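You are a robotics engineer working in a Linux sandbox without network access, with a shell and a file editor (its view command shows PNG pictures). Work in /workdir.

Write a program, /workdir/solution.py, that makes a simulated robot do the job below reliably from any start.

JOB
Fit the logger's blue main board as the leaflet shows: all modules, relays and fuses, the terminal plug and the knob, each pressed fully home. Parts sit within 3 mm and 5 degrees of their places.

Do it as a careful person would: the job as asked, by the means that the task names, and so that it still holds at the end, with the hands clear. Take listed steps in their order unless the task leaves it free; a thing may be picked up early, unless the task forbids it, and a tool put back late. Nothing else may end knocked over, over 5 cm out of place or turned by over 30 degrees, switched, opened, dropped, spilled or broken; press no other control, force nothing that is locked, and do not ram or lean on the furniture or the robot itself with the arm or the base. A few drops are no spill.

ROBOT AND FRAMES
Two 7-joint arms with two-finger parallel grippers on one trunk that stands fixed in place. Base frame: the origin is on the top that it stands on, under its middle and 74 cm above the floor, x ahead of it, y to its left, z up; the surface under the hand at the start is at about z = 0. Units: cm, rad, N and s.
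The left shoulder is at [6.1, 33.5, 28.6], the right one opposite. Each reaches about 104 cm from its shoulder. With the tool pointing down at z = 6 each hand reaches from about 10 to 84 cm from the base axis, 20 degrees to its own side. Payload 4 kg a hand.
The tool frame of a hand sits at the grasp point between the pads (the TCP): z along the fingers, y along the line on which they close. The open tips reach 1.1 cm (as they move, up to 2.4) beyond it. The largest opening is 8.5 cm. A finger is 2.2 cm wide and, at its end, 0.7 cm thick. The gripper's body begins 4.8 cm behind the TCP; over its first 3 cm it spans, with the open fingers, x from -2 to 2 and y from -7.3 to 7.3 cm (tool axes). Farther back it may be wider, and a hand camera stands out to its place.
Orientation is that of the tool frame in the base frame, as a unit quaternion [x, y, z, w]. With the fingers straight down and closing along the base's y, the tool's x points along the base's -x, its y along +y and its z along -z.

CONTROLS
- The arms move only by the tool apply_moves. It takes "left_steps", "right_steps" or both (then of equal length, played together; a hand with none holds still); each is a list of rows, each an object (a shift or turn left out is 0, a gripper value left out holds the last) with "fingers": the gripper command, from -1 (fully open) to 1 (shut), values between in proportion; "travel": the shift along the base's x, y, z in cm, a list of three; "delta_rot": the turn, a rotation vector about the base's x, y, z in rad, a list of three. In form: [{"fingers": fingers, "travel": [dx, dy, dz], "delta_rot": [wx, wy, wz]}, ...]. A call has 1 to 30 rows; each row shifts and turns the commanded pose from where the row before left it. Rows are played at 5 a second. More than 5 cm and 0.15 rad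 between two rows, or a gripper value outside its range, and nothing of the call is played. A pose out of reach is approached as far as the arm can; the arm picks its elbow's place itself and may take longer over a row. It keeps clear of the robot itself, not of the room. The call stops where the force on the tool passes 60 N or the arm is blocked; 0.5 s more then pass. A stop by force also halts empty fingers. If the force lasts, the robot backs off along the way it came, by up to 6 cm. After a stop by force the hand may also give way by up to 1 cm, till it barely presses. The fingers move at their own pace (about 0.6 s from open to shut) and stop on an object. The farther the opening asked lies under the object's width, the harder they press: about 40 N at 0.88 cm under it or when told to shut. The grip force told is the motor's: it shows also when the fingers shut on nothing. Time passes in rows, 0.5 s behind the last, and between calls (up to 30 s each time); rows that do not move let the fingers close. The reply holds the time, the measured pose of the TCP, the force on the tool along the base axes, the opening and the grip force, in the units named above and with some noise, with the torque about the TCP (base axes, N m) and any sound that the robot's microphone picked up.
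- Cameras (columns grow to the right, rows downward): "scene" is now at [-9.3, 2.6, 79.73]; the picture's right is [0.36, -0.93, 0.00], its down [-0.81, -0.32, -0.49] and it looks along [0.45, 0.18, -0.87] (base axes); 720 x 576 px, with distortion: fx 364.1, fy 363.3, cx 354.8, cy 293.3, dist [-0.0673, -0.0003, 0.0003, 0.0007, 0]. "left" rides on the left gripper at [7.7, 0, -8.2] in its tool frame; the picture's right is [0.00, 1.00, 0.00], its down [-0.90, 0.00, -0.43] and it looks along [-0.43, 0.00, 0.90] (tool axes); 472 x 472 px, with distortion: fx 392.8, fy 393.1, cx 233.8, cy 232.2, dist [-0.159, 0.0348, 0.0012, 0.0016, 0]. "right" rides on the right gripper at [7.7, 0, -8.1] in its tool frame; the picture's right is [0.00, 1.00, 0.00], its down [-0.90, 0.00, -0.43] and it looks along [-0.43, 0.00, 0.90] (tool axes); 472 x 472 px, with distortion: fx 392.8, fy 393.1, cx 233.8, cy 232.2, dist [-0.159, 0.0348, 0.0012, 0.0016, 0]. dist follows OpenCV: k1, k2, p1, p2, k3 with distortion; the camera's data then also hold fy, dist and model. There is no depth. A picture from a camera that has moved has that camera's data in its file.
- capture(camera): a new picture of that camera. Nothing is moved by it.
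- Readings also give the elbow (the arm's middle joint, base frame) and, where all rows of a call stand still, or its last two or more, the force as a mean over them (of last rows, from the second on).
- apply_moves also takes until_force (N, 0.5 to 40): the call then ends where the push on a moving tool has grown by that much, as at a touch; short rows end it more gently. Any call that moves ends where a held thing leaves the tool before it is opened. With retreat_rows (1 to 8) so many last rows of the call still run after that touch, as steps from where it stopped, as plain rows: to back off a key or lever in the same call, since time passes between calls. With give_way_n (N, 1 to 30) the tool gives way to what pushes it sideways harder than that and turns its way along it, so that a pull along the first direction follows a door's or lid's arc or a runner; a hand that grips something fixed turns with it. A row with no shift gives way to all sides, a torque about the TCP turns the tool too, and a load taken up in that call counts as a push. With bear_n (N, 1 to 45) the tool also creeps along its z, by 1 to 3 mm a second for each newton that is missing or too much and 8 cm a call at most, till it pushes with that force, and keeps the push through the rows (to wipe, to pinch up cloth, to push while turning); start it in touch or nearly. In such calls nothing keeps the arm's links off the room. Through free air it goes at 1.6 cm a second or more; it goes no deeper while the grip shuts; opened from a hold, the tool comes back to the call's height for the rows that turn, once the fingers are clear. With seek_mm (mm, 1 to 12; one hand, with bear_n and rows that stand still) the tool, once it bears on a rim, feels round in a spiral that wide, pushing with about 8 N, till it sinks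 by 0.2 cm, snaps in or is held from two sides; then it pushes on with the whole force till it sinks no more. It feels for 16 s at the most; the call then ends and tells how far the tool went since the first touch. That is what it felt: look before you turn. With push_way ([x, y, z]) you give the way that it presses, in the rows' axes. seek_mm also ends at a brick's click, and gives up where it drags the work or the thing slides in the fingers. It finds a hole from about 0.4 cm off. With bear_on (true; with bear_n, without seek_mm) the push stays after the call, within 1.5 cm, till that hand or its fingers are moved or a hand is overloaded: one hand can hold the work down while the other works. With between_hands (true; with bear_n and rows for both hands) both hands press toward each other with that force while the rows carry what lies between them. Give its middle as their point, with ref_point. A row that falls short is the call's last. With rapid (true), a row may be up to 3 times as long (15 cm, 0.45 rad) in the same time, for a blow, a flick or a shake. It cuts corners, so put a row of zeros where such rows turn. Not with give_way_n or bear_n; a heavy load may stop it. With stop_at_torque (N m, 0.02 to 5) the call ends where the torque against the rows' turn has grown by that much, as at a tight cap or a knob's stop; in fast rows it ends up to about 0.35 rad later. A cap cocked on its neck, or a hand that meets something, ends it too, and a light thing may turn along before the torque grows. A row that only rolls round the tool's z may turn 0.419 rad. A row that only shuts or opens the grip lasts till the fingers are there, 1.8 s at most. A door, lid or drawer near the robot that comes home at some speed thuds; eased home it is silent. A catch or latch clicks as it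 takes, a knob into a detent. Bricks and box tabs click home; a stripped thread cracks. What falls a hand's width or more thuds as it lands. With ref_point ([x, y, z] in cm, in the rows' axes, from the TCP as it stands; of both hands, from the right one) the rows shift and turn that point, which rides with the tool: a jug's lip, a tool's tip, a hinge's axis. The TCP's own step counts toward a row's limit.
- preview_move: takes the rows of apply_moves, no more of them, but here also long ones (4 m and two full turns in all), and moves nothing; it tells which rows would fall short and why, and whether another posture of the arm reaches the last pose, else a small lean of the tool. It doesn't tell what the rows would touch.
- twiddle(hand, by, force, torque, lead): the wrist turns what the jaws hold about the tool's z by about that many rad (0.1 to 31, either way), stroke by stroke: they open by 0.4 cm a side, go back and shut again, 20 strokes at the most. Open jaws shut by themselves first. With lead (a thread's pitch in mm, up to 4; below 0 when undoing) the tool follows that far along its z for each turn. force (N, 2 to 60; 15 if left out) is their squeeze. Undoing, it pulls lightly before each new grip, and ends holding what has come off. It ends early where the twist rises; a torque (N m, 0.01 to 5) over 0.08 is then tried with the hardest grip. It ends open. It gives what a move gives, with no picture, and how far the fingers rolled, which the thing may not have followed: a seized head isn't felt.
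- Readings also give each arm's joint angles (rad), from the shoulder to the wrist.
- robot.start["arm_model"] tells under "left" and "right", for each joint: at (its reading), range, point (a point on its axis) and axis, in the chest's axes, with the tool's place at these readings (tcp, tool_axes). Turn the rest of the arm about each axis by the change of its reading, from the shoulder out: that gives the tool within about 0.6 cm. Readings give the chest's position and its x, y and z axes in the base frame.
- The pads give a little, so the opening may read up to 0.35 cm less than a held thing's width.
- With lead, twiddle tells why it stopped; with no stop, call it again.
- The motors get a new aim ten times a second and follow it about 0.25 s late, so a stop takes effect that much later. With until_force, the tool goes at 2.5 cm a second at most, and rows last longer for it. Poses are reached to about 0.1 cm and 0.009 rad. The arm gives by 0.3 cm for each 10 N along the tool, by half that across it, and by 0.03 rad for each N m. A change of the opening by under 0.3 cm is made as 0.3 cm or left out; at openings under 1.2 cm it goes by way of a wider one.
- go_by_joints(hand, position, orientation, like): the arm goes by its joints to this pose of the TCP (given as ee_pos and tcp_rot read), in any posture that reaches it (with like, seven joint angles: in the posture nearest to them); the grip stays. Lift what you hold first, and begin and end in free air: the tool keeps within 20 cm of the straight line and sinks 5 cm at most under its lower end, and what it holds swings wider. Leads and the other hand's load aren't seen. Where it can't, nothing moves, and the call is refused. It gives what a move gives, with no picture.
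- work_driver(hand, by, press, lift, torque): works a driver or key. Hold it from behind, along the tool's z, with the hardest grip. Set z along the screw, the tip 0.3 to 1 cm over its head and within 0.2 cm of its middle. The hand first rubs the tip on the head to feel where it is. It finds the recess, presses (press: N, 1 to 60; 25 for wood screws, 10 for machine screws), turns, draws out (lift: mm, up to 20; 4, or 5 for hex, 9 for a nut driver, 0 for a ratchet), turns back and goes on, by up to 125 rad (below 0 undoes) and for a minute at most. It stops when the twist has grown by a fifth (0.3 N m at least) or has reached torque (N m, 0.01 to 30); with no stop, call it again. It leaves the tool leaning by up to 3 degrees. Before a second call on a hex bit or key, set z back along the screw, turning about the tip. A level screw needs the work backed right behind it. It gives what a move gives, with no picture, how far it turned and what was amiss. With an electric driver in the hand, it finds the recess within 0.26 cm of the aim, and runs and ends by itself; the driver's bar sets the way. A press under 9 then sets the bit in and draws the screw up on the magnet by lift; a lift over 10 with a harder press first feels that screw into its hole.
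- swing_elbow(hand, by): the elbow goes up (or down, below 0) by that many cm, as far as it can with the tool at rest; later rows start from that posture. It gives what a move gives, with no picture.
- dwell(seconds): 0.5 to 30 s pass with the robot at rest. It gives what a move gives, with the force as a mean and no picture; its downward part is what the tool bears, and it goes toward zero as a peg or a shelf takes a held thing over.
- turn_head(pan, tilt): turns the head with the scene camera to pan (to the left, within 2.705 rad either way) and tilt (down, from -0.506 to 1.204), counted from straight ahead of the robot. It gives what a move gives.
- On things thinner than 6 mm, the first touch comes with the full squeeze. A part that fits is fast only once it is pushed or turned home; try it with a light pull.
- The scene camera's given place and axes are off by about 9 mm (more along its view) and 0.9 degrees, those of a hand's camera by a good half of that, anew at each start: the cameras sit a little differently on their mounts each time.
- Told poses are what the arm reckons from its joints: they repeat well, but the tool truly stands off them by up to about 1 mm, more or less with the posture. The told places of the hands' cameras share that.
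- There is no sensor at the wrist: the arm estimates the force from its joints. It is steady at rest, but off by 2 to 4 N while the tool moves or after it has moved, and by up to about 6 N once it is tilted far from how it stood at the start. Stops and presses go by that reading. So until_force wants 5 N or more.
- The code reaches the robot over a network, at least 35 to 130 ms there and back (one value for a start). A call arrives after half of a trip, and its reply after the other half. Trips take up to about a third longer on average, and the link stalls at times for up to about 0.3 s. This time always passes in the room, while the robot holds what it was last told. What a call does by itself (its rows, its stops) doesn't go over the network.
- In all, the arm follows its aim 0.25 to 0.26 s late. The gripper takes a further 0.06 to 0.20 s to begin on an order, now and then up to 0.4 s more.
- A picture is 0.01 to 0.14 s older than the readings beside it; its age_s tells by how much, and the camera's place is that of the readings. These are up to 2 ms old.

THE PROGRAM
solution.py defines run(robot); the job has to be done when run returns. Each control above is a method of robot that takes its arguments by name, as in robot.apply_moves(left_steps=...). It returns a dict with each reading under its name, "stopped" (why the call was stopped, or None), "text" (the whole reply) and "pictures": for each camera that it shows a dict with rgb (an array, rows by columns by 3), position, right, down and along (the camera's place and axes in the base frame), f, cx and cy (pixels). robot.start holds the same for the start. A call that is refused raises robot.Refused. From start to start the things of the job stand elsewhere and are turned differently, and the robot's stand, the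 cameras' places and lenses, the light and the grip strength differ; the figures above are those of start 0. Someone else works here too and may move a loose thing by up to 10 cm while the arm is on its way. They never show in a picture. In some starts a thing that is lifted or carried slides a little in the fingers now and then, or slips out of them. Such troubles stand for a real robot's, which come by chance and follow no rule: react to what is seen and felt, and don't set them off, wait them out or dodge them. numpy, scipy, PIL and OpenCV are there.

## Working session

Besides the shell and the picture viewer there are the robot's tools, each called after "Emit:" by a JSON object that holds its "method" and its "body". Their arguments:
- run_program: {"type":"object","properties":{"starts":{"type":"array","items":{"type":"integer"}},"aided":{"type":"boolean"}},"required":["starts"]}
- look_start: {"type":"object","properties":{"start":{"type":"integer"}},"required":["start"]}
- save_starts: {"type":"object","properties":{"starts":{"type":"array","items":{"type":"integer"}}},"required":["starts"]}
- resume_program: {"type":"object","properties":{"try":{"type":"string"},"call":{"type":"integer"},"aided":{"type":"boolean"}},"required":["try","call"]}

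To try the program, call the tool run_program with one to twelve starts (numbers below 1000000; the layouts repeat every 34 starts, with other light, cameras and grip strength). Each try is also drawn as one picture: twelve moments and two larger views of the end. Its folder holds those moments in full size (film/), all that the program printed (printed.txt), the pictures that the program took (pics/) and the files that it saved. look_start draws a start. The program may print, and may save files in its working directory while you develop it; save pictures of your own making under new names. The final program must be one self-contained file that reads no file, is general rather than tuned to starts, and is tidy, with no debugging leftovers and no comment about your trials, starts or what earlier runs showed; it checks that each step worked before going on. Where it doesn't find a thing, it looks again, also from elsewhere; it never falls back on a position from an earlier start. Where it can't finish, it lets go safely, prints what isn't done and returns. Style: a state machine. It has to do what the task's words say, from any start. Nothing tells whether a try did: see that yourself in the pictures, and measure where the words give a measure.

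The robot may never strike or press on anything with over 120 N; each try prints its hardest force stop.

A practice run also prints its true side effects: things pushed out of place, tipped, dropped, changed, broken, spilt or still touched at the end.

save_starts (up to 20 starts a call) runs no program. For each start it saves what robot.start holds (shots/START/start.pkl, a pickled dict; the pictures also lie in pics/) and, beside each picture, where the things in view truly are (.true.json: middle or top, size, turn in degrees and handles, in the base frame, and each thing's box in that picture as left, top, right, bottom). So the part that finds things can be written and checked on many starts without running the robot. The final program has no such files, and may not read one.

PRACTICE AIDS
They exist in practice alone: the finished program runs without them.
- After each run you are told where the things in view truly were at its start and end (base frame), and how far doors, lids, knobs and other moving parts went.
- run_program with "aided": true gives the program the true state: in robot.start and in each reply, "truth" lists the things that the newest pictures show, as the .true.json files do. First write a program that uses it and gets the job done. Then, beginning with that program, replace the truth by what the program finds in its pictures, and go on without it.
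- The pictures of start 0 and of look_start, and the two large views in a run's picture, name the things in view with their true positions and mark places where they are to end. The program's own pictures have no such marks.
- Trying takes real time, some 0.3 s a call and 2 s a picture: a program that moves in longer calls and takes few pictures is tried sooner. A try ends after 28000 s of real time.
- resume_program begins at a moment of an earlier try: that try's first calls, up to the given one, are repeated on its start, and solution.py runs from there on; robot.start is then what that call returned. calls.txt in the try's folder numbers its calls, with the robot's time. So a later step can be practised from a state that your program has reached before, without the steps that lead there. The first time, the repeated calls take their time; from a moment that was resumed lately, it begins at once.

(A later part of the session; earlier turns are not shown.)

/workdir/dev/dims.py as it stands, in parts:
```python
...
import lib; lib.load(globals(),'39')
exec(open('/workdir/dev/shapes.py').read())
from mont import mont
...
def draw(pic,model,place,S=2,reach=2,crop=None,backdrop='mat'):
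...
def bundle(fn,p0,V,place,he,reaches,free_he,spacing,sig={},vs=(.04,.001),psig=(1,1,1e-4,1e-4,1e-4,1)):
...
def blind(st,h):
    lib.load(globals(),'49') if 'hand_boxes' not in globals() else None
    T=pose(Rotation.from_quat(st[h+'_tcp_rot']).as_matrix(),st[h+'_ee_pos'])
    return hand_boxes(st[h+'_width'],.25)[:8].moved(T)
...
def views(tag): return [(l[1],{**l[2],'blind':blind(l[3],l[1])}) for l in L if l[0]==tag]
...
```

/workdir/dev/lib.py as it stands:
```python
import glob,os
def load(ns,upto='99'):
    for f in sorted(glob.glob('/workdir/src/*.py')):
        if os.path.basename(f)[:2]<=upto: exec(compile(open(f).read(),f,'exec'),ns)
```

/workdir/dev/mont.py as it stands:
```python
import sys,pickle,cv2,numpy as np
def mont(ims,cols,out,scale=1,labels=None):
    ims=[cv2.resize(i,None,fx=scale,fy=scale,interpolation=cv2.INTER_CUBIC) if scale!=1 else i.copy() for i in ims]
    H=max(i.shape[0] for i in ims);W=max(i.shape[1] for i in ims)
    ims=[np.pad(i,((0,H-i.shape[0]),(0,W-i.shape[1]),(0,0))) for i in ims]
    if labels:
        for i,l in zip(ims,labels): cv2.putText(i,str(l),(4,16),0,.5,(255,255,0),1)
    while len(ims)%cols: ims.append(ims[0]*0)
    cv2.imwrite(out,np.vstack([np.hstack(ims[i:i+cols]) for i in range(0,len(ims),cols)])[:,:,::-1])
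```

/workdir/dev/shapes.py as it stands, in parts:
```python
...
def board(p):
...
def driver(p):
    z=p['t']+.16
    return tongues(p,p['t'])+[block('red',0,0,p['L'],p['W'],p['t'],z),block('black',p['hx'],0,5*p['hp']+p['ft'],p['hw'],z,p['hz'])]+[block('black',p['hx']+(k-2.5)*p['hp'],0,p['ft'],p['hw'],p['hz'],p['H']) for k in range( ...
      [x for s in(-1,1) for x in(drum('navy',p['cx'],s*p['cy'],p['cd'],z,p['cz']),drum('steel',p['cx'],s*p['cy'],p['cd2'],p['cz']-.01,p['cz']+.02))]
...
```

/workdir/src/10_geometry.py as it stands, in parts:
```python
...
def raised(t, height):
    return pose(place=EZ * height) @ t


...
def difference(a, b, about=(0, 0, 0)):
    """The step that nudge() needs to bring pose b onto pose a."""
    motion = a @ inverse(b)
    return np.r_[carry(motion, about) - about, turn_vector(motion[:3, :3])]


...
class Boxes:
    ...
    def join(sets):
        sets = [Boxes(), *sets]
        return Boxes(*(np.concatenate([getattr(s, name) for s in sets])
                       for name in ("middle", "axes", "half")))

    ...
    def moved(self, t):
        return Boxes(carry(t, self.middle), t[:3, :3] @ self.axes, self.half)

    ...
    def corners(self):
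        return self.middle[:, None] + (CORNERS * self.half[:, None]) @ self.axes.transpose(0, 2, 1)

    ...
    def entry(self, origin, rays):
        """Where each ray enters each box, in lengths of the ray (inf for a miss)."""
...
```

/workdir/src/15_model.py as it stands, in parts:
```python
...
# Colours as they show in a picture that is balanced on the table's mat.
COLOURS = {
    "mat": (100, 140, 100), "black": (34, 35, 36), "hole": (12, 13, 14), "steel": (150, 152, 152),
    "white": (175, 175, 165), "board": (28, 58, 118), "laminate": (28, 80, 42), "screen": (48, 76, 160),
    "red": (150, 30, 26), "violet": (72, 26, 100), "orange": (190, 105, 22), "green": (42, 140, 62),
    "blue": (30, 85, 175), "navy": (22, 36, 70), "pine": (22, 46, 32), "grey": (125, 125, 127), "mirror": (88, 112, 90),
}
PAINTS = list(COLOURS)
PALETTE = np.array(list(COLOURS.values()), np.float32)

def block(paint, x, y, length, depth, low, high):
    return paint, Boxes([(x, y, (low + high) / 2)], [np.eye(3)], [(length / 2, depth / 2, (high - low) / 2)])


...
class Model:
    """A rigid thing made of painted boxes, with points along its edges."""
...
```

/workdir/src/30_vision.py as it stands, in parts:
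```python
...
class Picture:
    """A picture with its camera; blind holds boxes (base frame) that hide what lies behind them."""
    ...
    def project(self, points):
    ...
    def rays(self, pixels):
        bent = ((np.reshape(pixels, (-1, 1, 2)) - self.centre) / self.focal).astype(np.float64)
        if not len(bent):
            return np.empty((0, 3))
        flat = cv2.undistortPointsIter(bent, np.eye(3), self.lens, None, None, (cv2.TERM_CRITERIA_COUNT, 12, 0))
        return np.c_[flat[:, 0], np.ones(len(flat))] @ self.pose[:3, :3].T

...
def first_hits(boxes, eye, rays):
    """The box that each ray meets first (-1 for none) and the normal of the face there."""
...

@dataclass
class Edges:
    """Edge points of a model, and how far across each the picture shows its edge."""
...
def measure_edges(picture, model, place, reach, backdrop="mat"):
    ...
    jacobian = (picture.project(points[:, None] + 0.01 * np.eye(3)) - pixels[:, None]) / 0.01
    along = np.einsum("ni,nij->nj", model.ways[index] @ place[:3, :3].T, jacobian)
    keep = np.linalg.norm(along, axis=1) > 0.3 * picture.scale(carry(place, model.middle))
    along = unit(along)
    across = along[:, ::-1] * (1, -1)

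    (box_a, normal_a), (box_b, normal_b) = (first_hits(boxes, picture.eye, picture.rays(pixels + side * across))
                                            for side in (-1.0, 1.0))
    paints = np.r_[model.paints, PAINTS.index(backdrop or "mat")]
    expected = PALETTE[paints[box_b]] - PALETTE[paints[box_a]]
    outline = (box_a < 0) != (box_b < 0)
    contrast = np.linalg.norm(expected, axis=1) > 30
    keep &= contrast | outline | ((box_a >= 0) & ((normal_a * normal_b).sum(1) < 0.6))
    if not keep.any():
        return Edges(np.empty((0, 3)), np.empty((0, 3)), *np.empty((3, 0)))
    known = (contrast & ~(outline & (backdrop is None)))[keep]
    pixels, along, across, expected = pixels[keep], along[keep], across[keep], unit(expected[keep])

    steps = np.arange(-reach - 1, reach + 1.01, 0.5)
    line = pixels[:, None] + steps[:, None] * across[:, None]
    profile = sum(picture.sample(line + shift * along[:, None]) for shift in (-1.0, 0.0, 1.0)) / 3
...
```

View /workdir/viz/a.png

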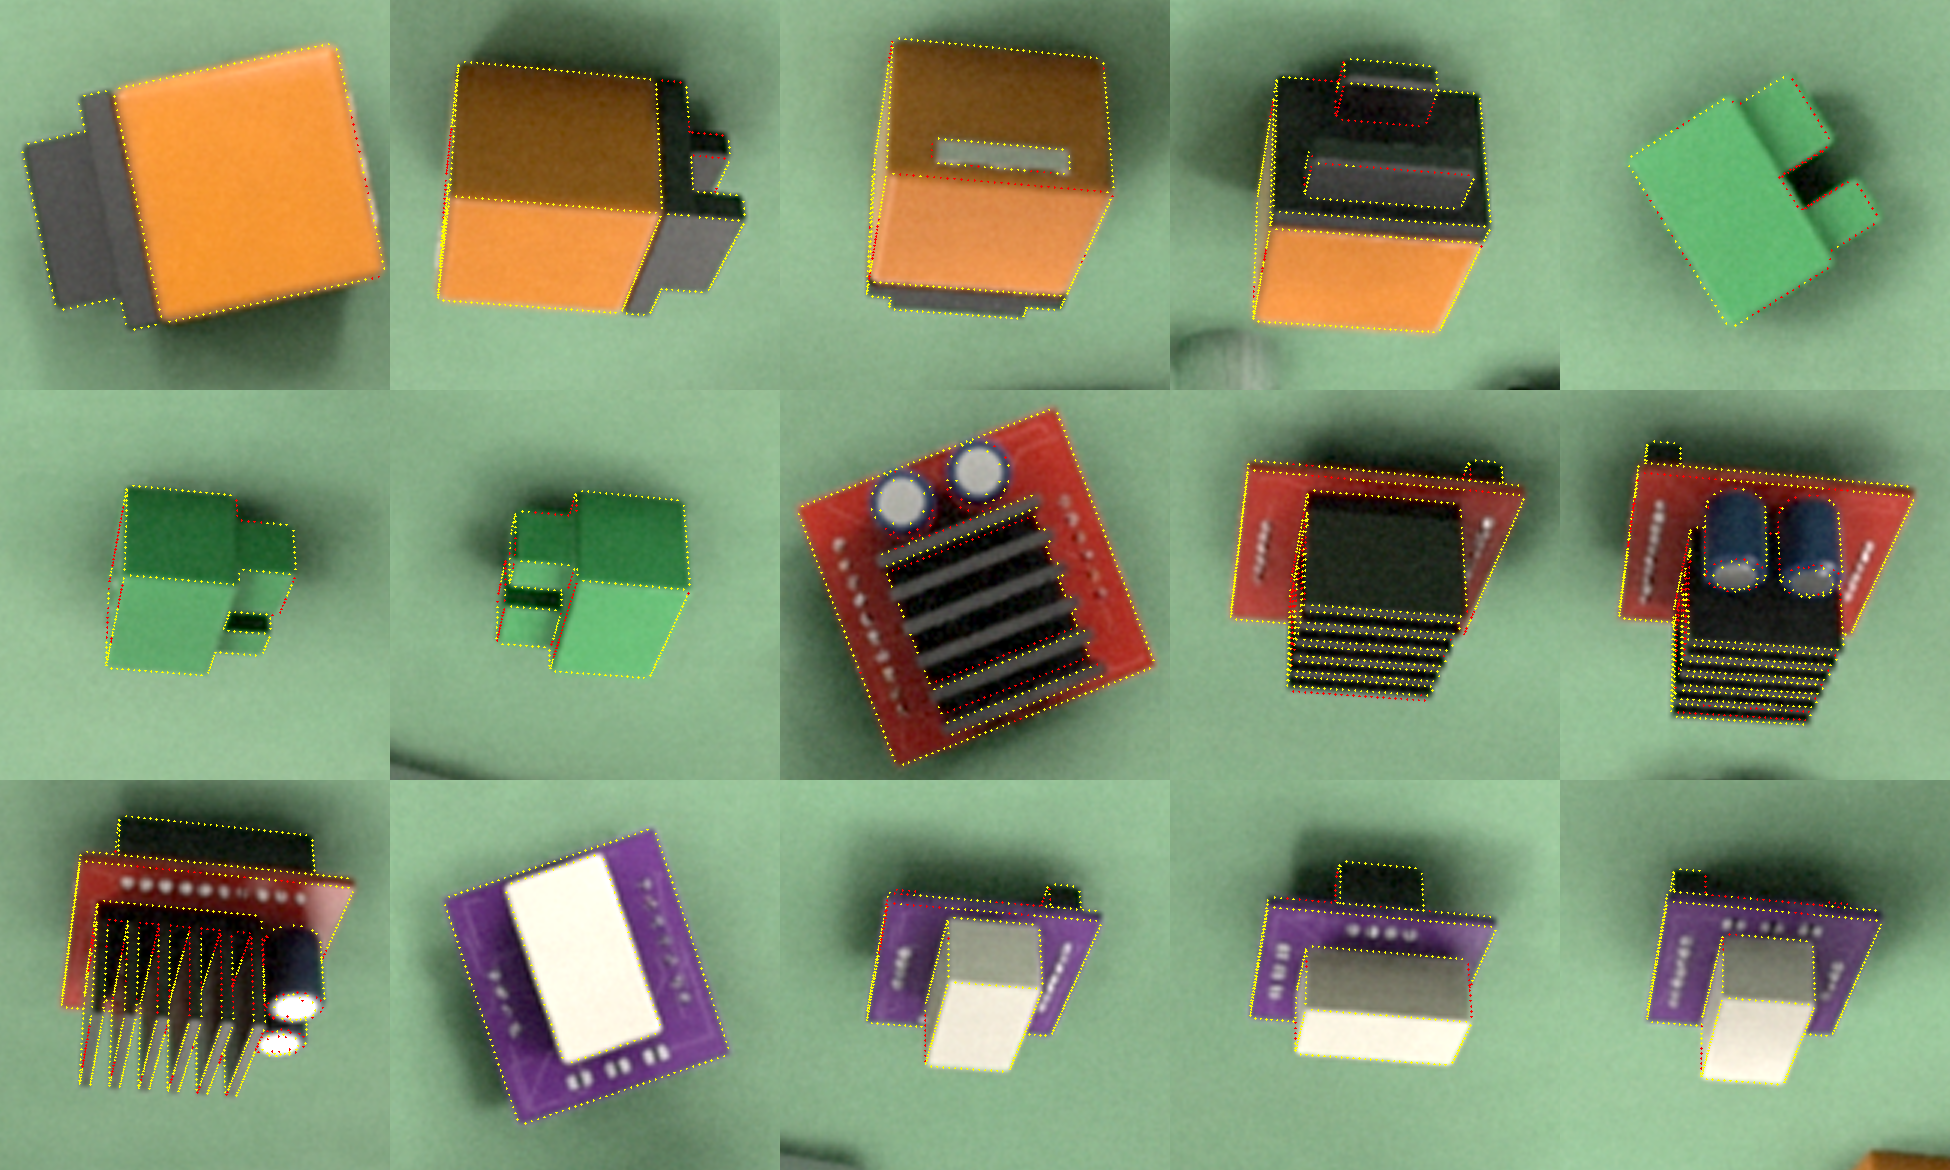

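View /workdir/viz/b.png

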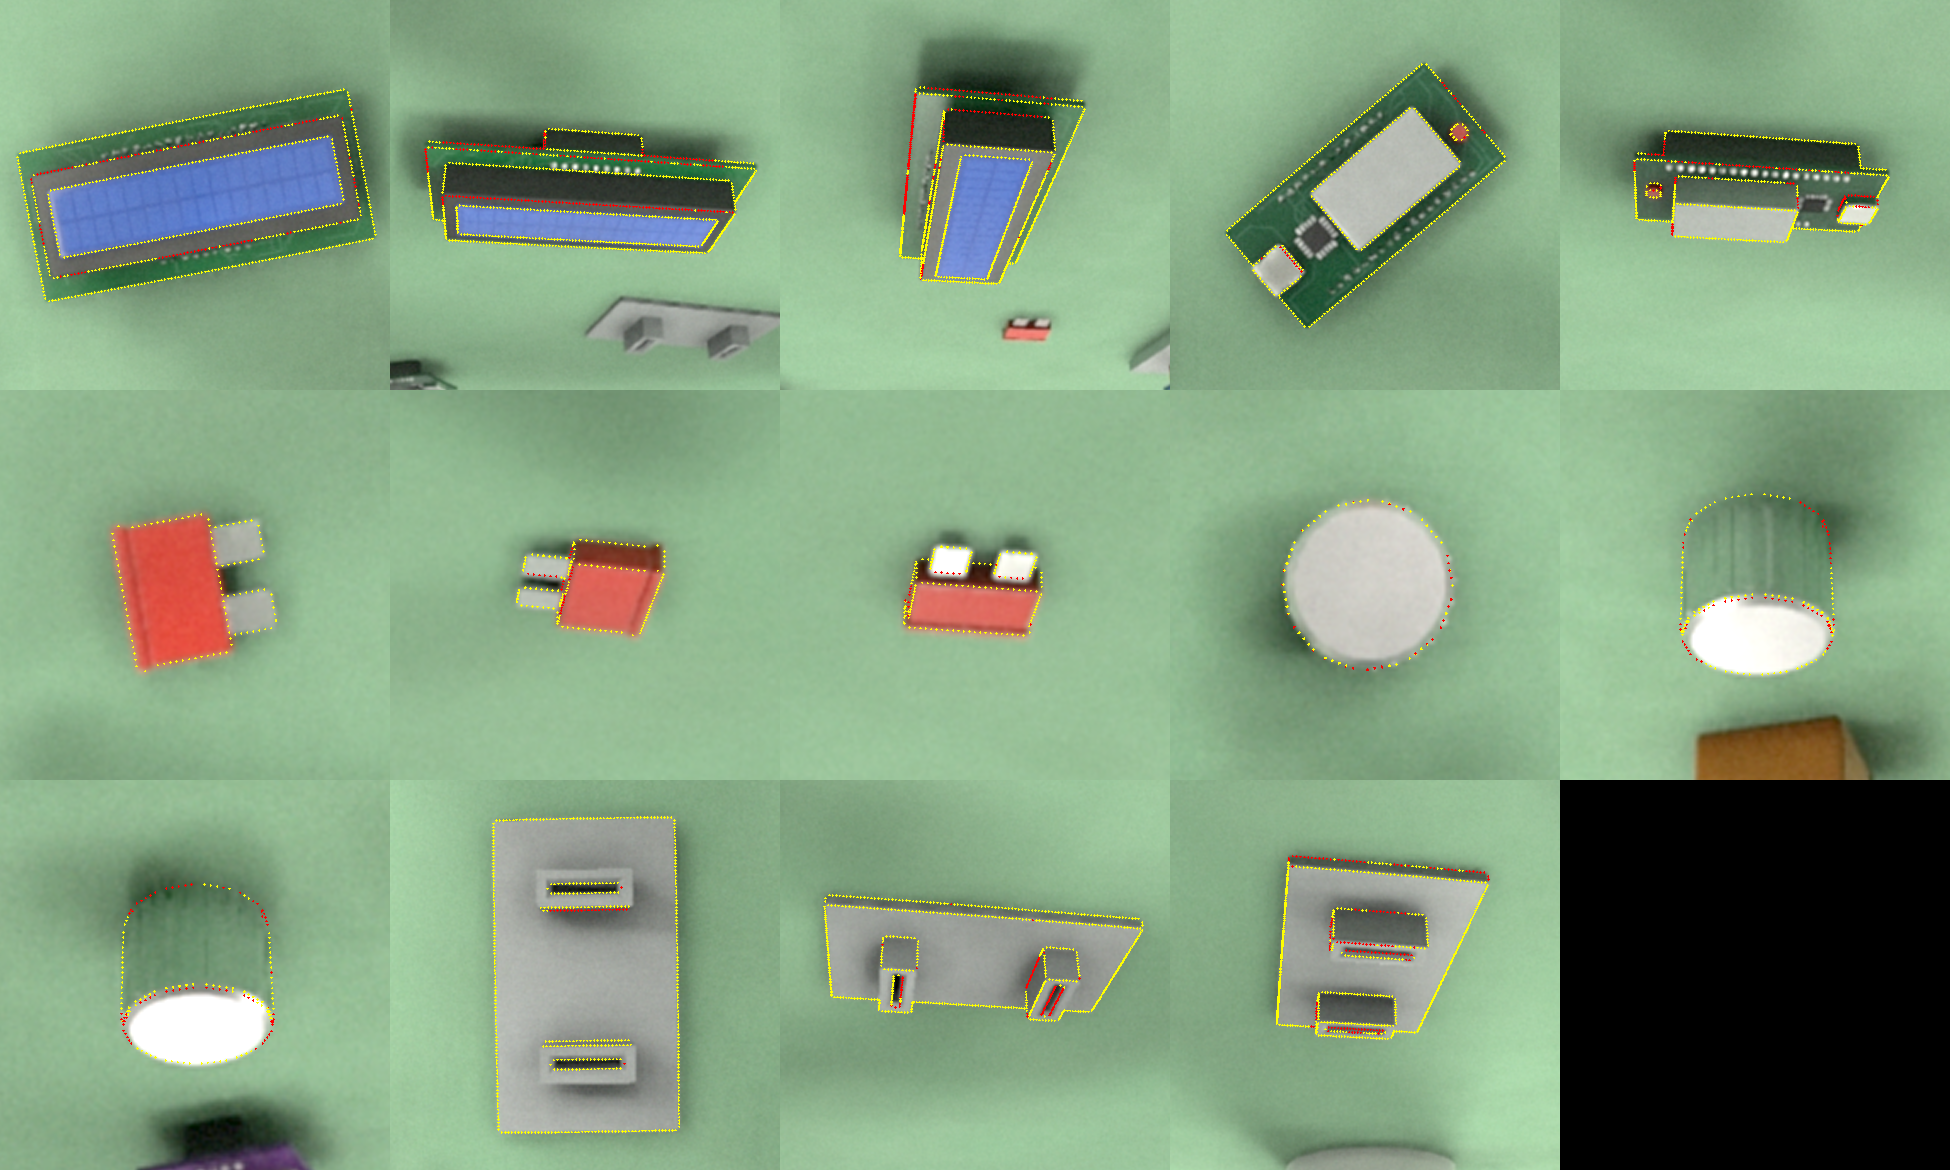

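```bash
cd /workdir; cat > /tmp/v1.py <<'E'
exec(open('/workdir/dev/dims.py').read().split("if __name__")[0])
pb,B,he=pickle.load(open('/workdir/dev/board.pkl','rb'))
V=views('board');ims=[]
for i in(1,2,3,13):
    h,d=V[i];pic=Picture(d,he[h]);ims.append((255*np.clip(pic.rgb/220,0,1)**.6).astype(np.uint8))
mont(ims,2,'/workdir/viz/a.png',2)
E
python3 /tmp/v1.py
```

```text
(no output)
```

View /workdir/viz/a.png

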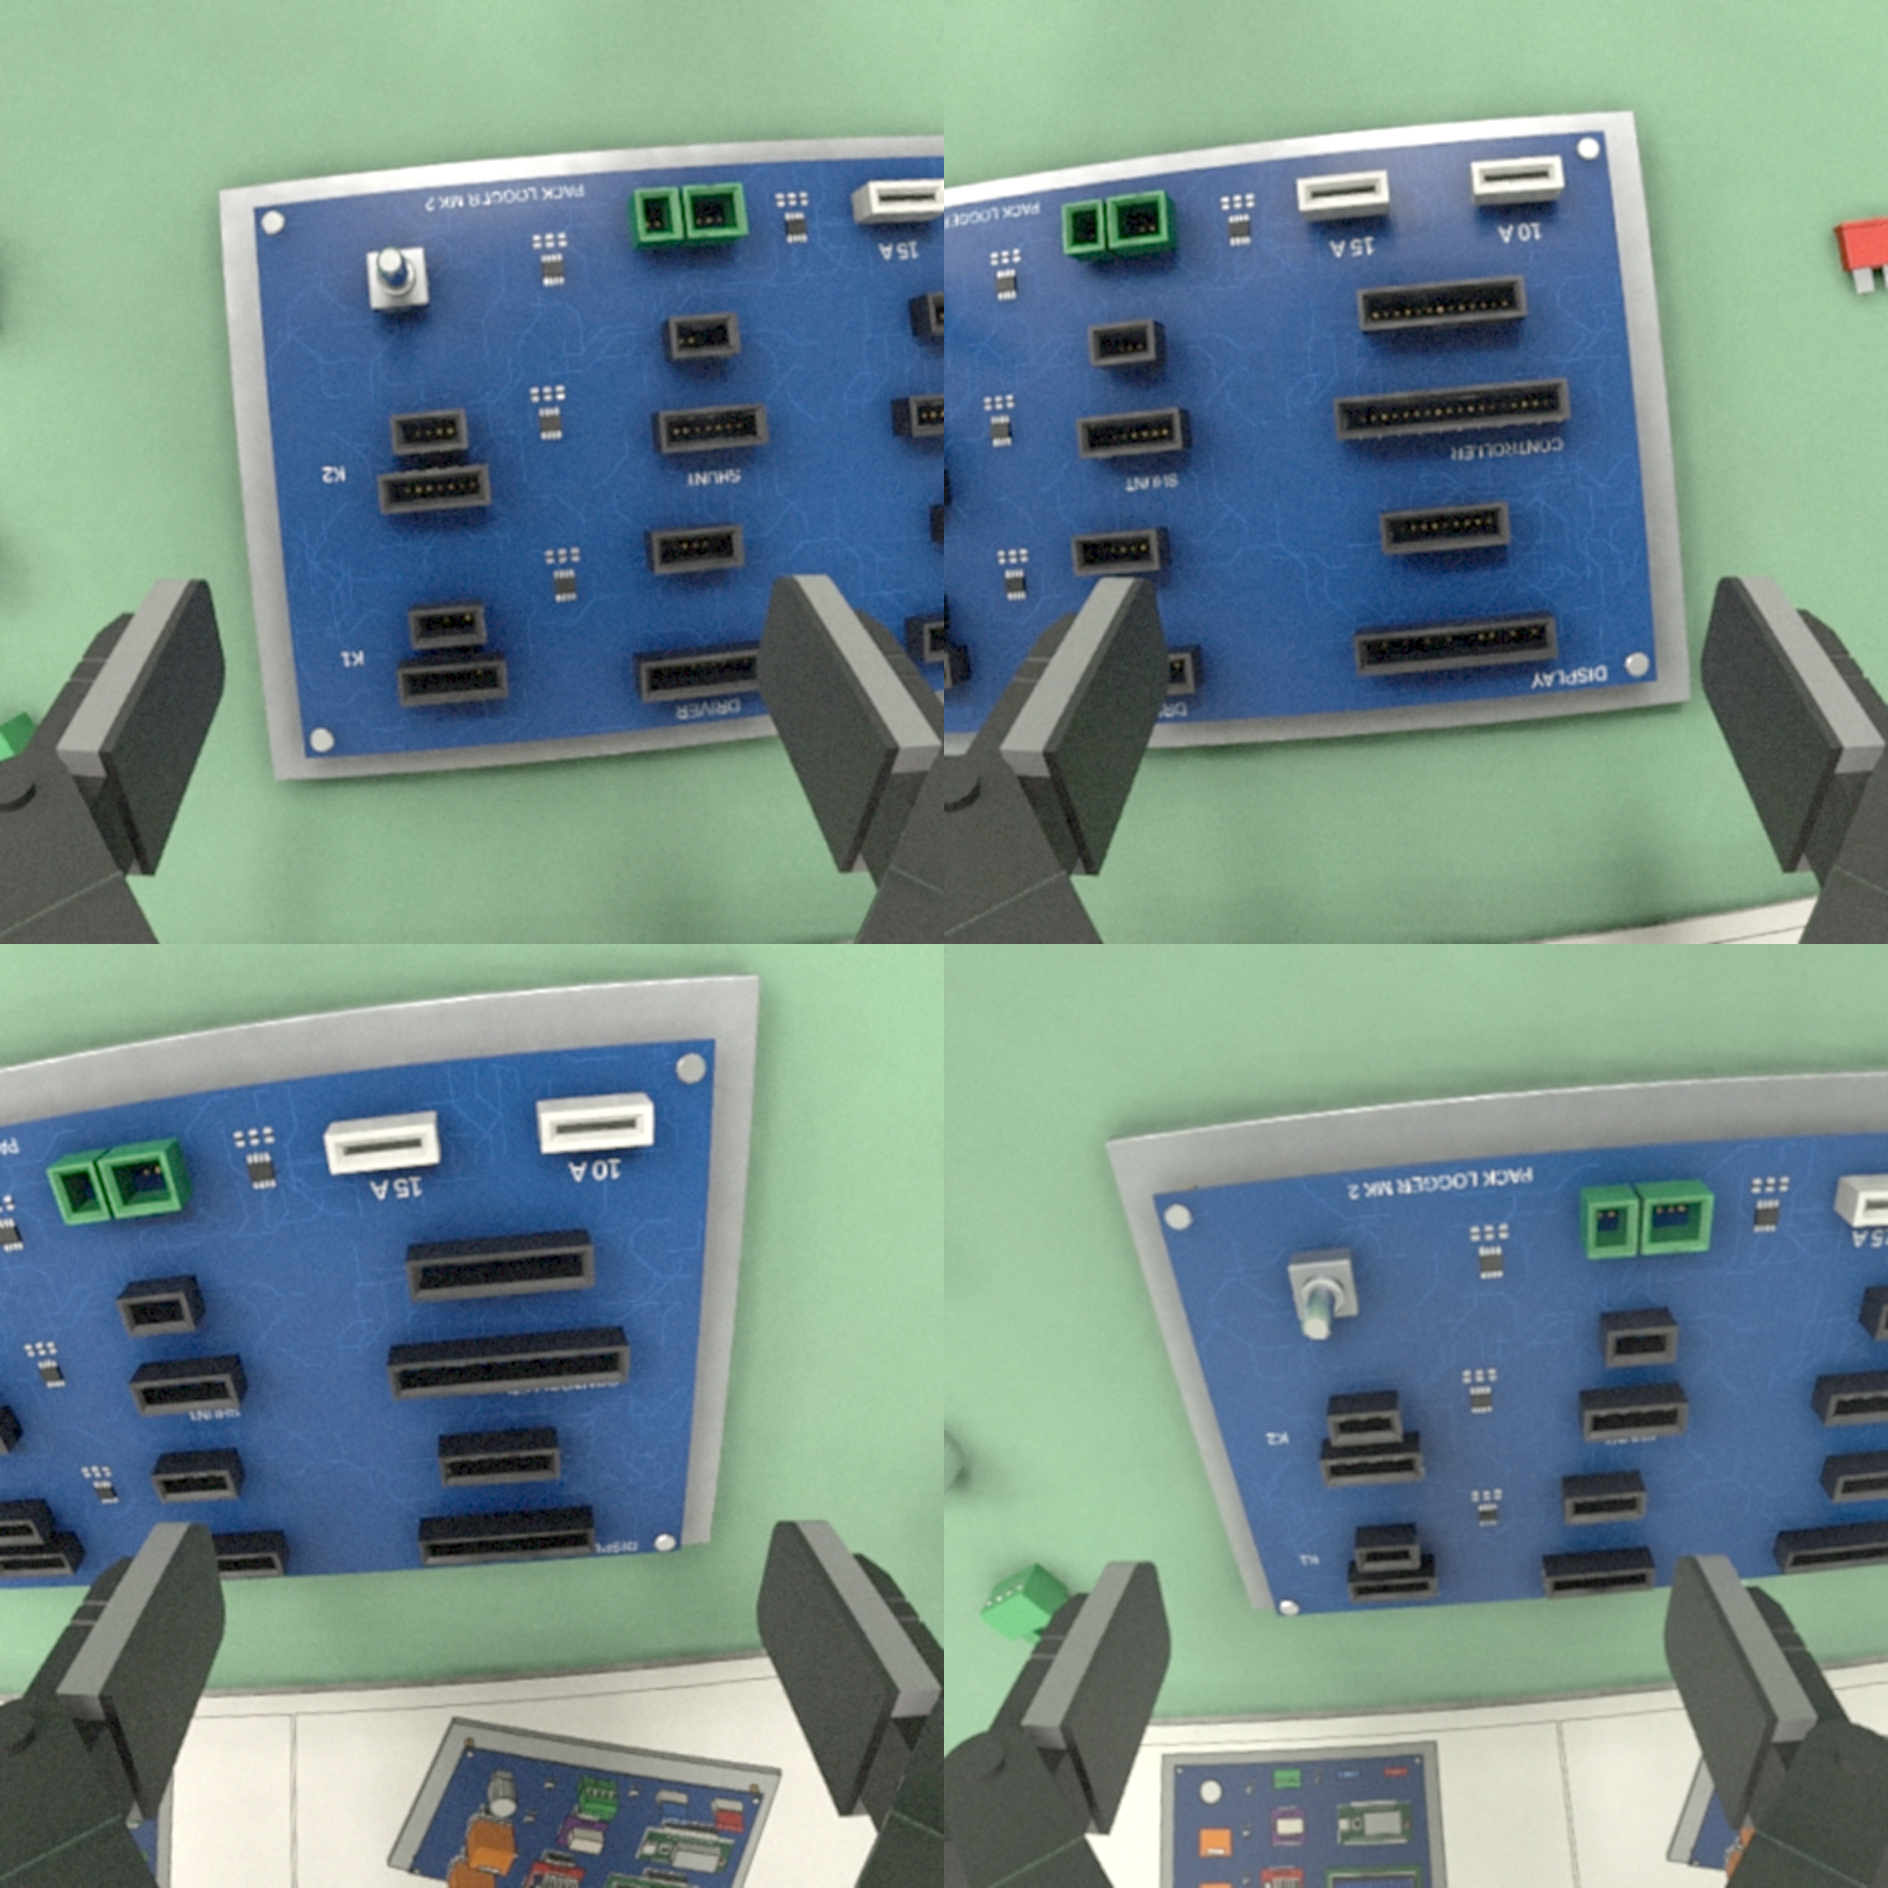

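```bash
cd /workdir; python3 - <<'E'
import re
s=open('src/30_vision.py').read()
s=s.replace("""    paints = np.r_[model.paints, PAINTS.index(backdrop or "mat")]
    expected = PALETTE[paints[box_b]] - PALETTE[paints[box_a]]
    outline = (box_a < 0) != (box_b < 0)
    contrast = np.linalg.norm(expected, axis=1) > 30
""","""    expected = shaded(model, box_b, normal_b, backdrop) - shaded(model, box_a, normal_a, backdrop)
    outline = (box_a < 0) != (box_b < 0)
    contrast = np.linalg.norm(expected, axis=1) > 30
""")
s=s.replace('''@dataclass
class Edges:''','''def shaded(model, index, normal, backdrop):
    """The colours of a model's faces under light from above; index -1 stands for the backdrop."""
    paints = np.r_[model.paints, PAINTS.index(backdrop or "mat")]
    return PALETTE[paints[index]] * np.where(index < 0, 1, 0.5 + 0.5 * normal[:, 2].clip(-0.3, 1))[:, None]


@dataclass
class Edges:''')
open('src/30_vision.py','w').write(s)
E
cat > dev/colours.py <<'E'
exec(open('/workdir/dev/dims.py').read().split("if __name__")[0])
pb,B,he=pickle.load(open('/workdir/dev/board.pkl','rb'));parts=pickle.load(open('/workdir/dev/parts.pkl','rb'))
pb={**pb,'d':.94,'rim':.22}
items=[('board',board,pb,B)]+[(n,fn,*parts[n]) for n,fn in(('orange relay',relay),('green terminal plug',plug),('red driver module',driver),('purple shunt module',shunt),('display module',display),('controller module',controller),('red blade fuse',fuse),('silver knob',knob),('fuse stand',stand))]
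for n,fn,p,P in items:
    m=Model(fn(p));acc={}
    for h,d in views(n)[:9]:
        pic=Picture(d,he[h],blind=d['blind']);c=pic.project(m.hull.moved(P).corners()[0]);lo=np.clip(c.min(0),0,471).astype(int);hi=np.clip(c.max(0),0,471).astype(int)
        px=np.stack(np.meshgrid(np.arange(lo[0],hi[0]),np.arange(lo[1],hi[1])),-1);r=pic.rays(px);ix,nr=first_hits(m.boxes.moved(P),pic.eye,r)
        ok=(ix>=0)&~np.isfinite(pic.blind.entry(pic.eye,r).min(1));key=np.where(ok,m.paints[ix]*2+(nr[:,2]>.5),-1).reshape(px.shape[:2])
        for k in np.unique(key[key>=0]):
            mk=cv2.erode((key==k).astype(np.uint8),np.ones((3,3)))>0
            if mk.sum()>5: acc.setdefault(k,[]).append(np.median(pic.rgb[px[...,1][mk],px[...,0][mk]],0))
    print(n)
    for k in sorted(acc): print('   ',PAINTS[k//2],'top ' if k%2 else 'side',' '.join(str(np.round(a).astype(int)) for a in acc[k][:5]))
E
python3 dev/colours.py
```

```text
board
    black side [12 15 20] [ 8 10 18] [ 6 10 18] [ 6  8 12] [ 4  6 10]
    black top  [31 31 34] [33 33 33] [33 34 34] [31 32 32] [28 28 29]
    hole top  [5 7 7] [4 6 6] [4 6 6] [4 6 6] [4 6 6]
    steel side [26 38 52] [20 31 51] [56 73 78] [32 46 62] [40 49 55]
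    steel top  [116 116 111] [127 129 126] [117 120 119] [121 122 119] [109 110 107]
    white side [85 89 98] [51 55 59] [42 46 48] [134 136 130] [103 104 101]
    white top  [201 199 188] [155 155 145] [156 156 141] [212 209 194] [148 151 142]
    board side [16 27 38]
    board top  [17 38 84] [16 41 85] [19 42 86] [21 45 89] [19 43 88]
    green side [ 4 20 20] [ 2 20 16] [10 46 31] [15 65 41] [ 7 46 25]
    green top  [ 52 102  64] [41 88 49] [40 88 48] [ 53 116  65] [ 47 110  60]
orange relay
    black side [10 13  8] [ 9 12  8]
    black top  [44 44 42] [68 67 64] [49 46 43] [30 31 29]
    white side [85 90 73]
    orange side [76 40  6] [70 38  8] [99 87 51]
    orange top  [212 106  25] [207 106  33] [185  97  41] [201 102  35]
green terminal plug
    green side [14 58 22] [18 69 27]
    green top  [ 56 138  69] [ 55 122  65] [ 64 146  75]
red driver module
    black side [30 26 26] [11 14  8] [ 8 10  8] [9 9 5]
    black top  [7 7 4] [5 3 2]
    steel top  [130 129 122] [66 66 67] [279 275 274]
    red side [72 21 13] [48 25 14] [58 17 10]
    red top  [95 20 13] [102  29  23] [90 25 20] [83 22 17]
    navy side [12 20 30] [ 9  9 14]
purple shunt module
    black side [ 7 13  6] [4 8 4] [4 8 4]
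    white side [107 110  92] [73 72 58] [78 80 67]
    white top  [229 217 196] [204 197 176] [220 212 191] [200 192 173]
    violet side [24 23 30] [26 19 35] [22 14 31]
    violet top  [62 29 80] [62 34 77] [65 33 79] [57 35 67]
display module
    black side [20 24 19] [13 18 12]
    black top  [53 54 52] [48 51 51] [85 87 82]
    laminate side [24 61 32] [17 40 20]
    laminate top  [30 67 38] [22 69 33] [65 89 66]
    screen top  [ 53  79 155] [ 71  95 168] [ 63  88 167]
controller module
    black side [14 20 13]
    steel side [47 61 47]
    steel top  [139 143 135] [142 149 139]
    red side [45 13  7]
    red top  [141  50  42] [122  61  54]
    pine side [16 36 21]
    pine top  [23 50 31] [41 61 45]
red blade fuse
    steel top  [122 126 116] [142 149 137] [221 225 211]
    red side [75 25 14] [47 16 10]
    red top  [179  43  32] [176  59  50] [181  65  56]
silver knob
    steel top  [161 161 153] [220 218 208] [260 254 246]
    mirror side [67 97 70] [62 92 64]
fuse stand
    hole top  [23 24 24] [41 44 41] [73 76 72]
    grey side [75 78 74] [65 71 64] [46 52 46]
    grey top  [114 117 111] [106 109 104] [112 116 110]
```

```bash
cd /workdir; python3 - <<'E'
s=open('src/15_model.py').read()
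a=s.index('COLOURS = {');b=s.index('PAINTS =')
s=s[:a]+'''COLOURS = {
    "mat": (100, 140, 100), "black": (42, 43, 43), "hole": (6, 7, 7), "steel": (132, 134, 129),
    "white": (195, 193, 178), "board": (18, 42, 86), "laminate": (26, 68, 36), "pine": (25, 52, 33),
    "screen": (62, 87, 163), "red": (178, 52, 44), "wine": (95, 24, 18), "violet": (62, 32, 78),
    "orange": (205, 104, 30), "green": (55, 130, 66), "blue": (45, 95, 180), "navy": (20, 34, 58),
    "grey": (111, 114, 108), "mirror": (130, 188, 134),
}
'''+s[b:]
open('src/15_model.py','w').write(s)
s=open('dev/shapes.py').read()
s=s.replace("block('red',0,0,p['L'],p['W'],p['t'],z),block('black',p['hx']","block('wine',0,0,p['L'],p['W'],p['t'],z),block('black',p['hx']")
open('dev/shapes.py','w').write(s)
E
cat > dev/fitboard.py <<'E'
exec(open('/workdir/dev/dims.py').read().split("if __name__")[0])
pb,B,he=pickle.load(open('/workdir/dev/board.pkl','rb'))
pb={**pb,'d':.94,'rim':.2}
for k in('z','zb','zs','zf','zp','zk'): pb[k]+=.1
B=raised(B,-.1)
for n in('di','co','dr','sh','k1','k2'):
    for k in'ab': pb[n+k]+=.05
V=views('board')
p,B,he,pics,m=bundle(board,pb,V,B,he,(2,2,2,2,2),True,.2,sig={'zb':.001},psig=(1,1,1,1e-4,1e-4,1))
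for h in he: print(h,difference(he[h],np.eye(4)))
pickle.dump((p,B,he),open('/workdir/dev/board2.pkl','wb'))
mont([draw(pics[i],m,B) for i in(1,3)],2,'/workdir/viz/a.png')
E
python3 dev/fitboard.py
```

```text
res 0.20605347687761105 inl 0.7757253069651201 E [0.027 0.03  0.039 0.001 0.001 0.   ]
z=1.820 zb=0.603 L=22.008 W=13.390 d=0.930 zs=2.700 rim=0.167 dix=-6.212 diy=3.803 dis=1.350 dia=4.575 dib=2.880 cox=-6.612 coy=-1.403 cos=1.200 coa=5.269 cob=3.771 drx=1.400 dry=3.801 drs=1.450 dra=3.080 drb=2.076 shx=0.801 shy=-1.402 shs=1.050 sha=2.472 shb=1.572 k1x=7.207 k1y=4.215 k1s=0.640 k1a=2.470 k1b=1.678 k2x=7.208 k2y=-0.199 k2s=0.639 k2a=2.471 k2b=1.681 f1x=-8.609 f2x=-4.610 fy=-5.410 fl=2.060 fd=0.750 zf=2.730 frx=0.298 fry=0.214 p1x=0.241 p2x=1.566 py=-5.312 p1l=1.407 p2l=1.013 pd=1.218 zp=2.732 prim=0.127 kx=7.618 ky=-4.411 kl=1.295 zk=2.486 sx=10.526 sy=6.220 sd=0.524
place [29.673  1.874  0.132] [ -0.013   0.052 -84.928]
left [ 0.017 -0.295 -1.855 -0.006 -0.004  0.013]
right [-0.241  0.399 -0.317 -0.007 -0.006  0.006]
```

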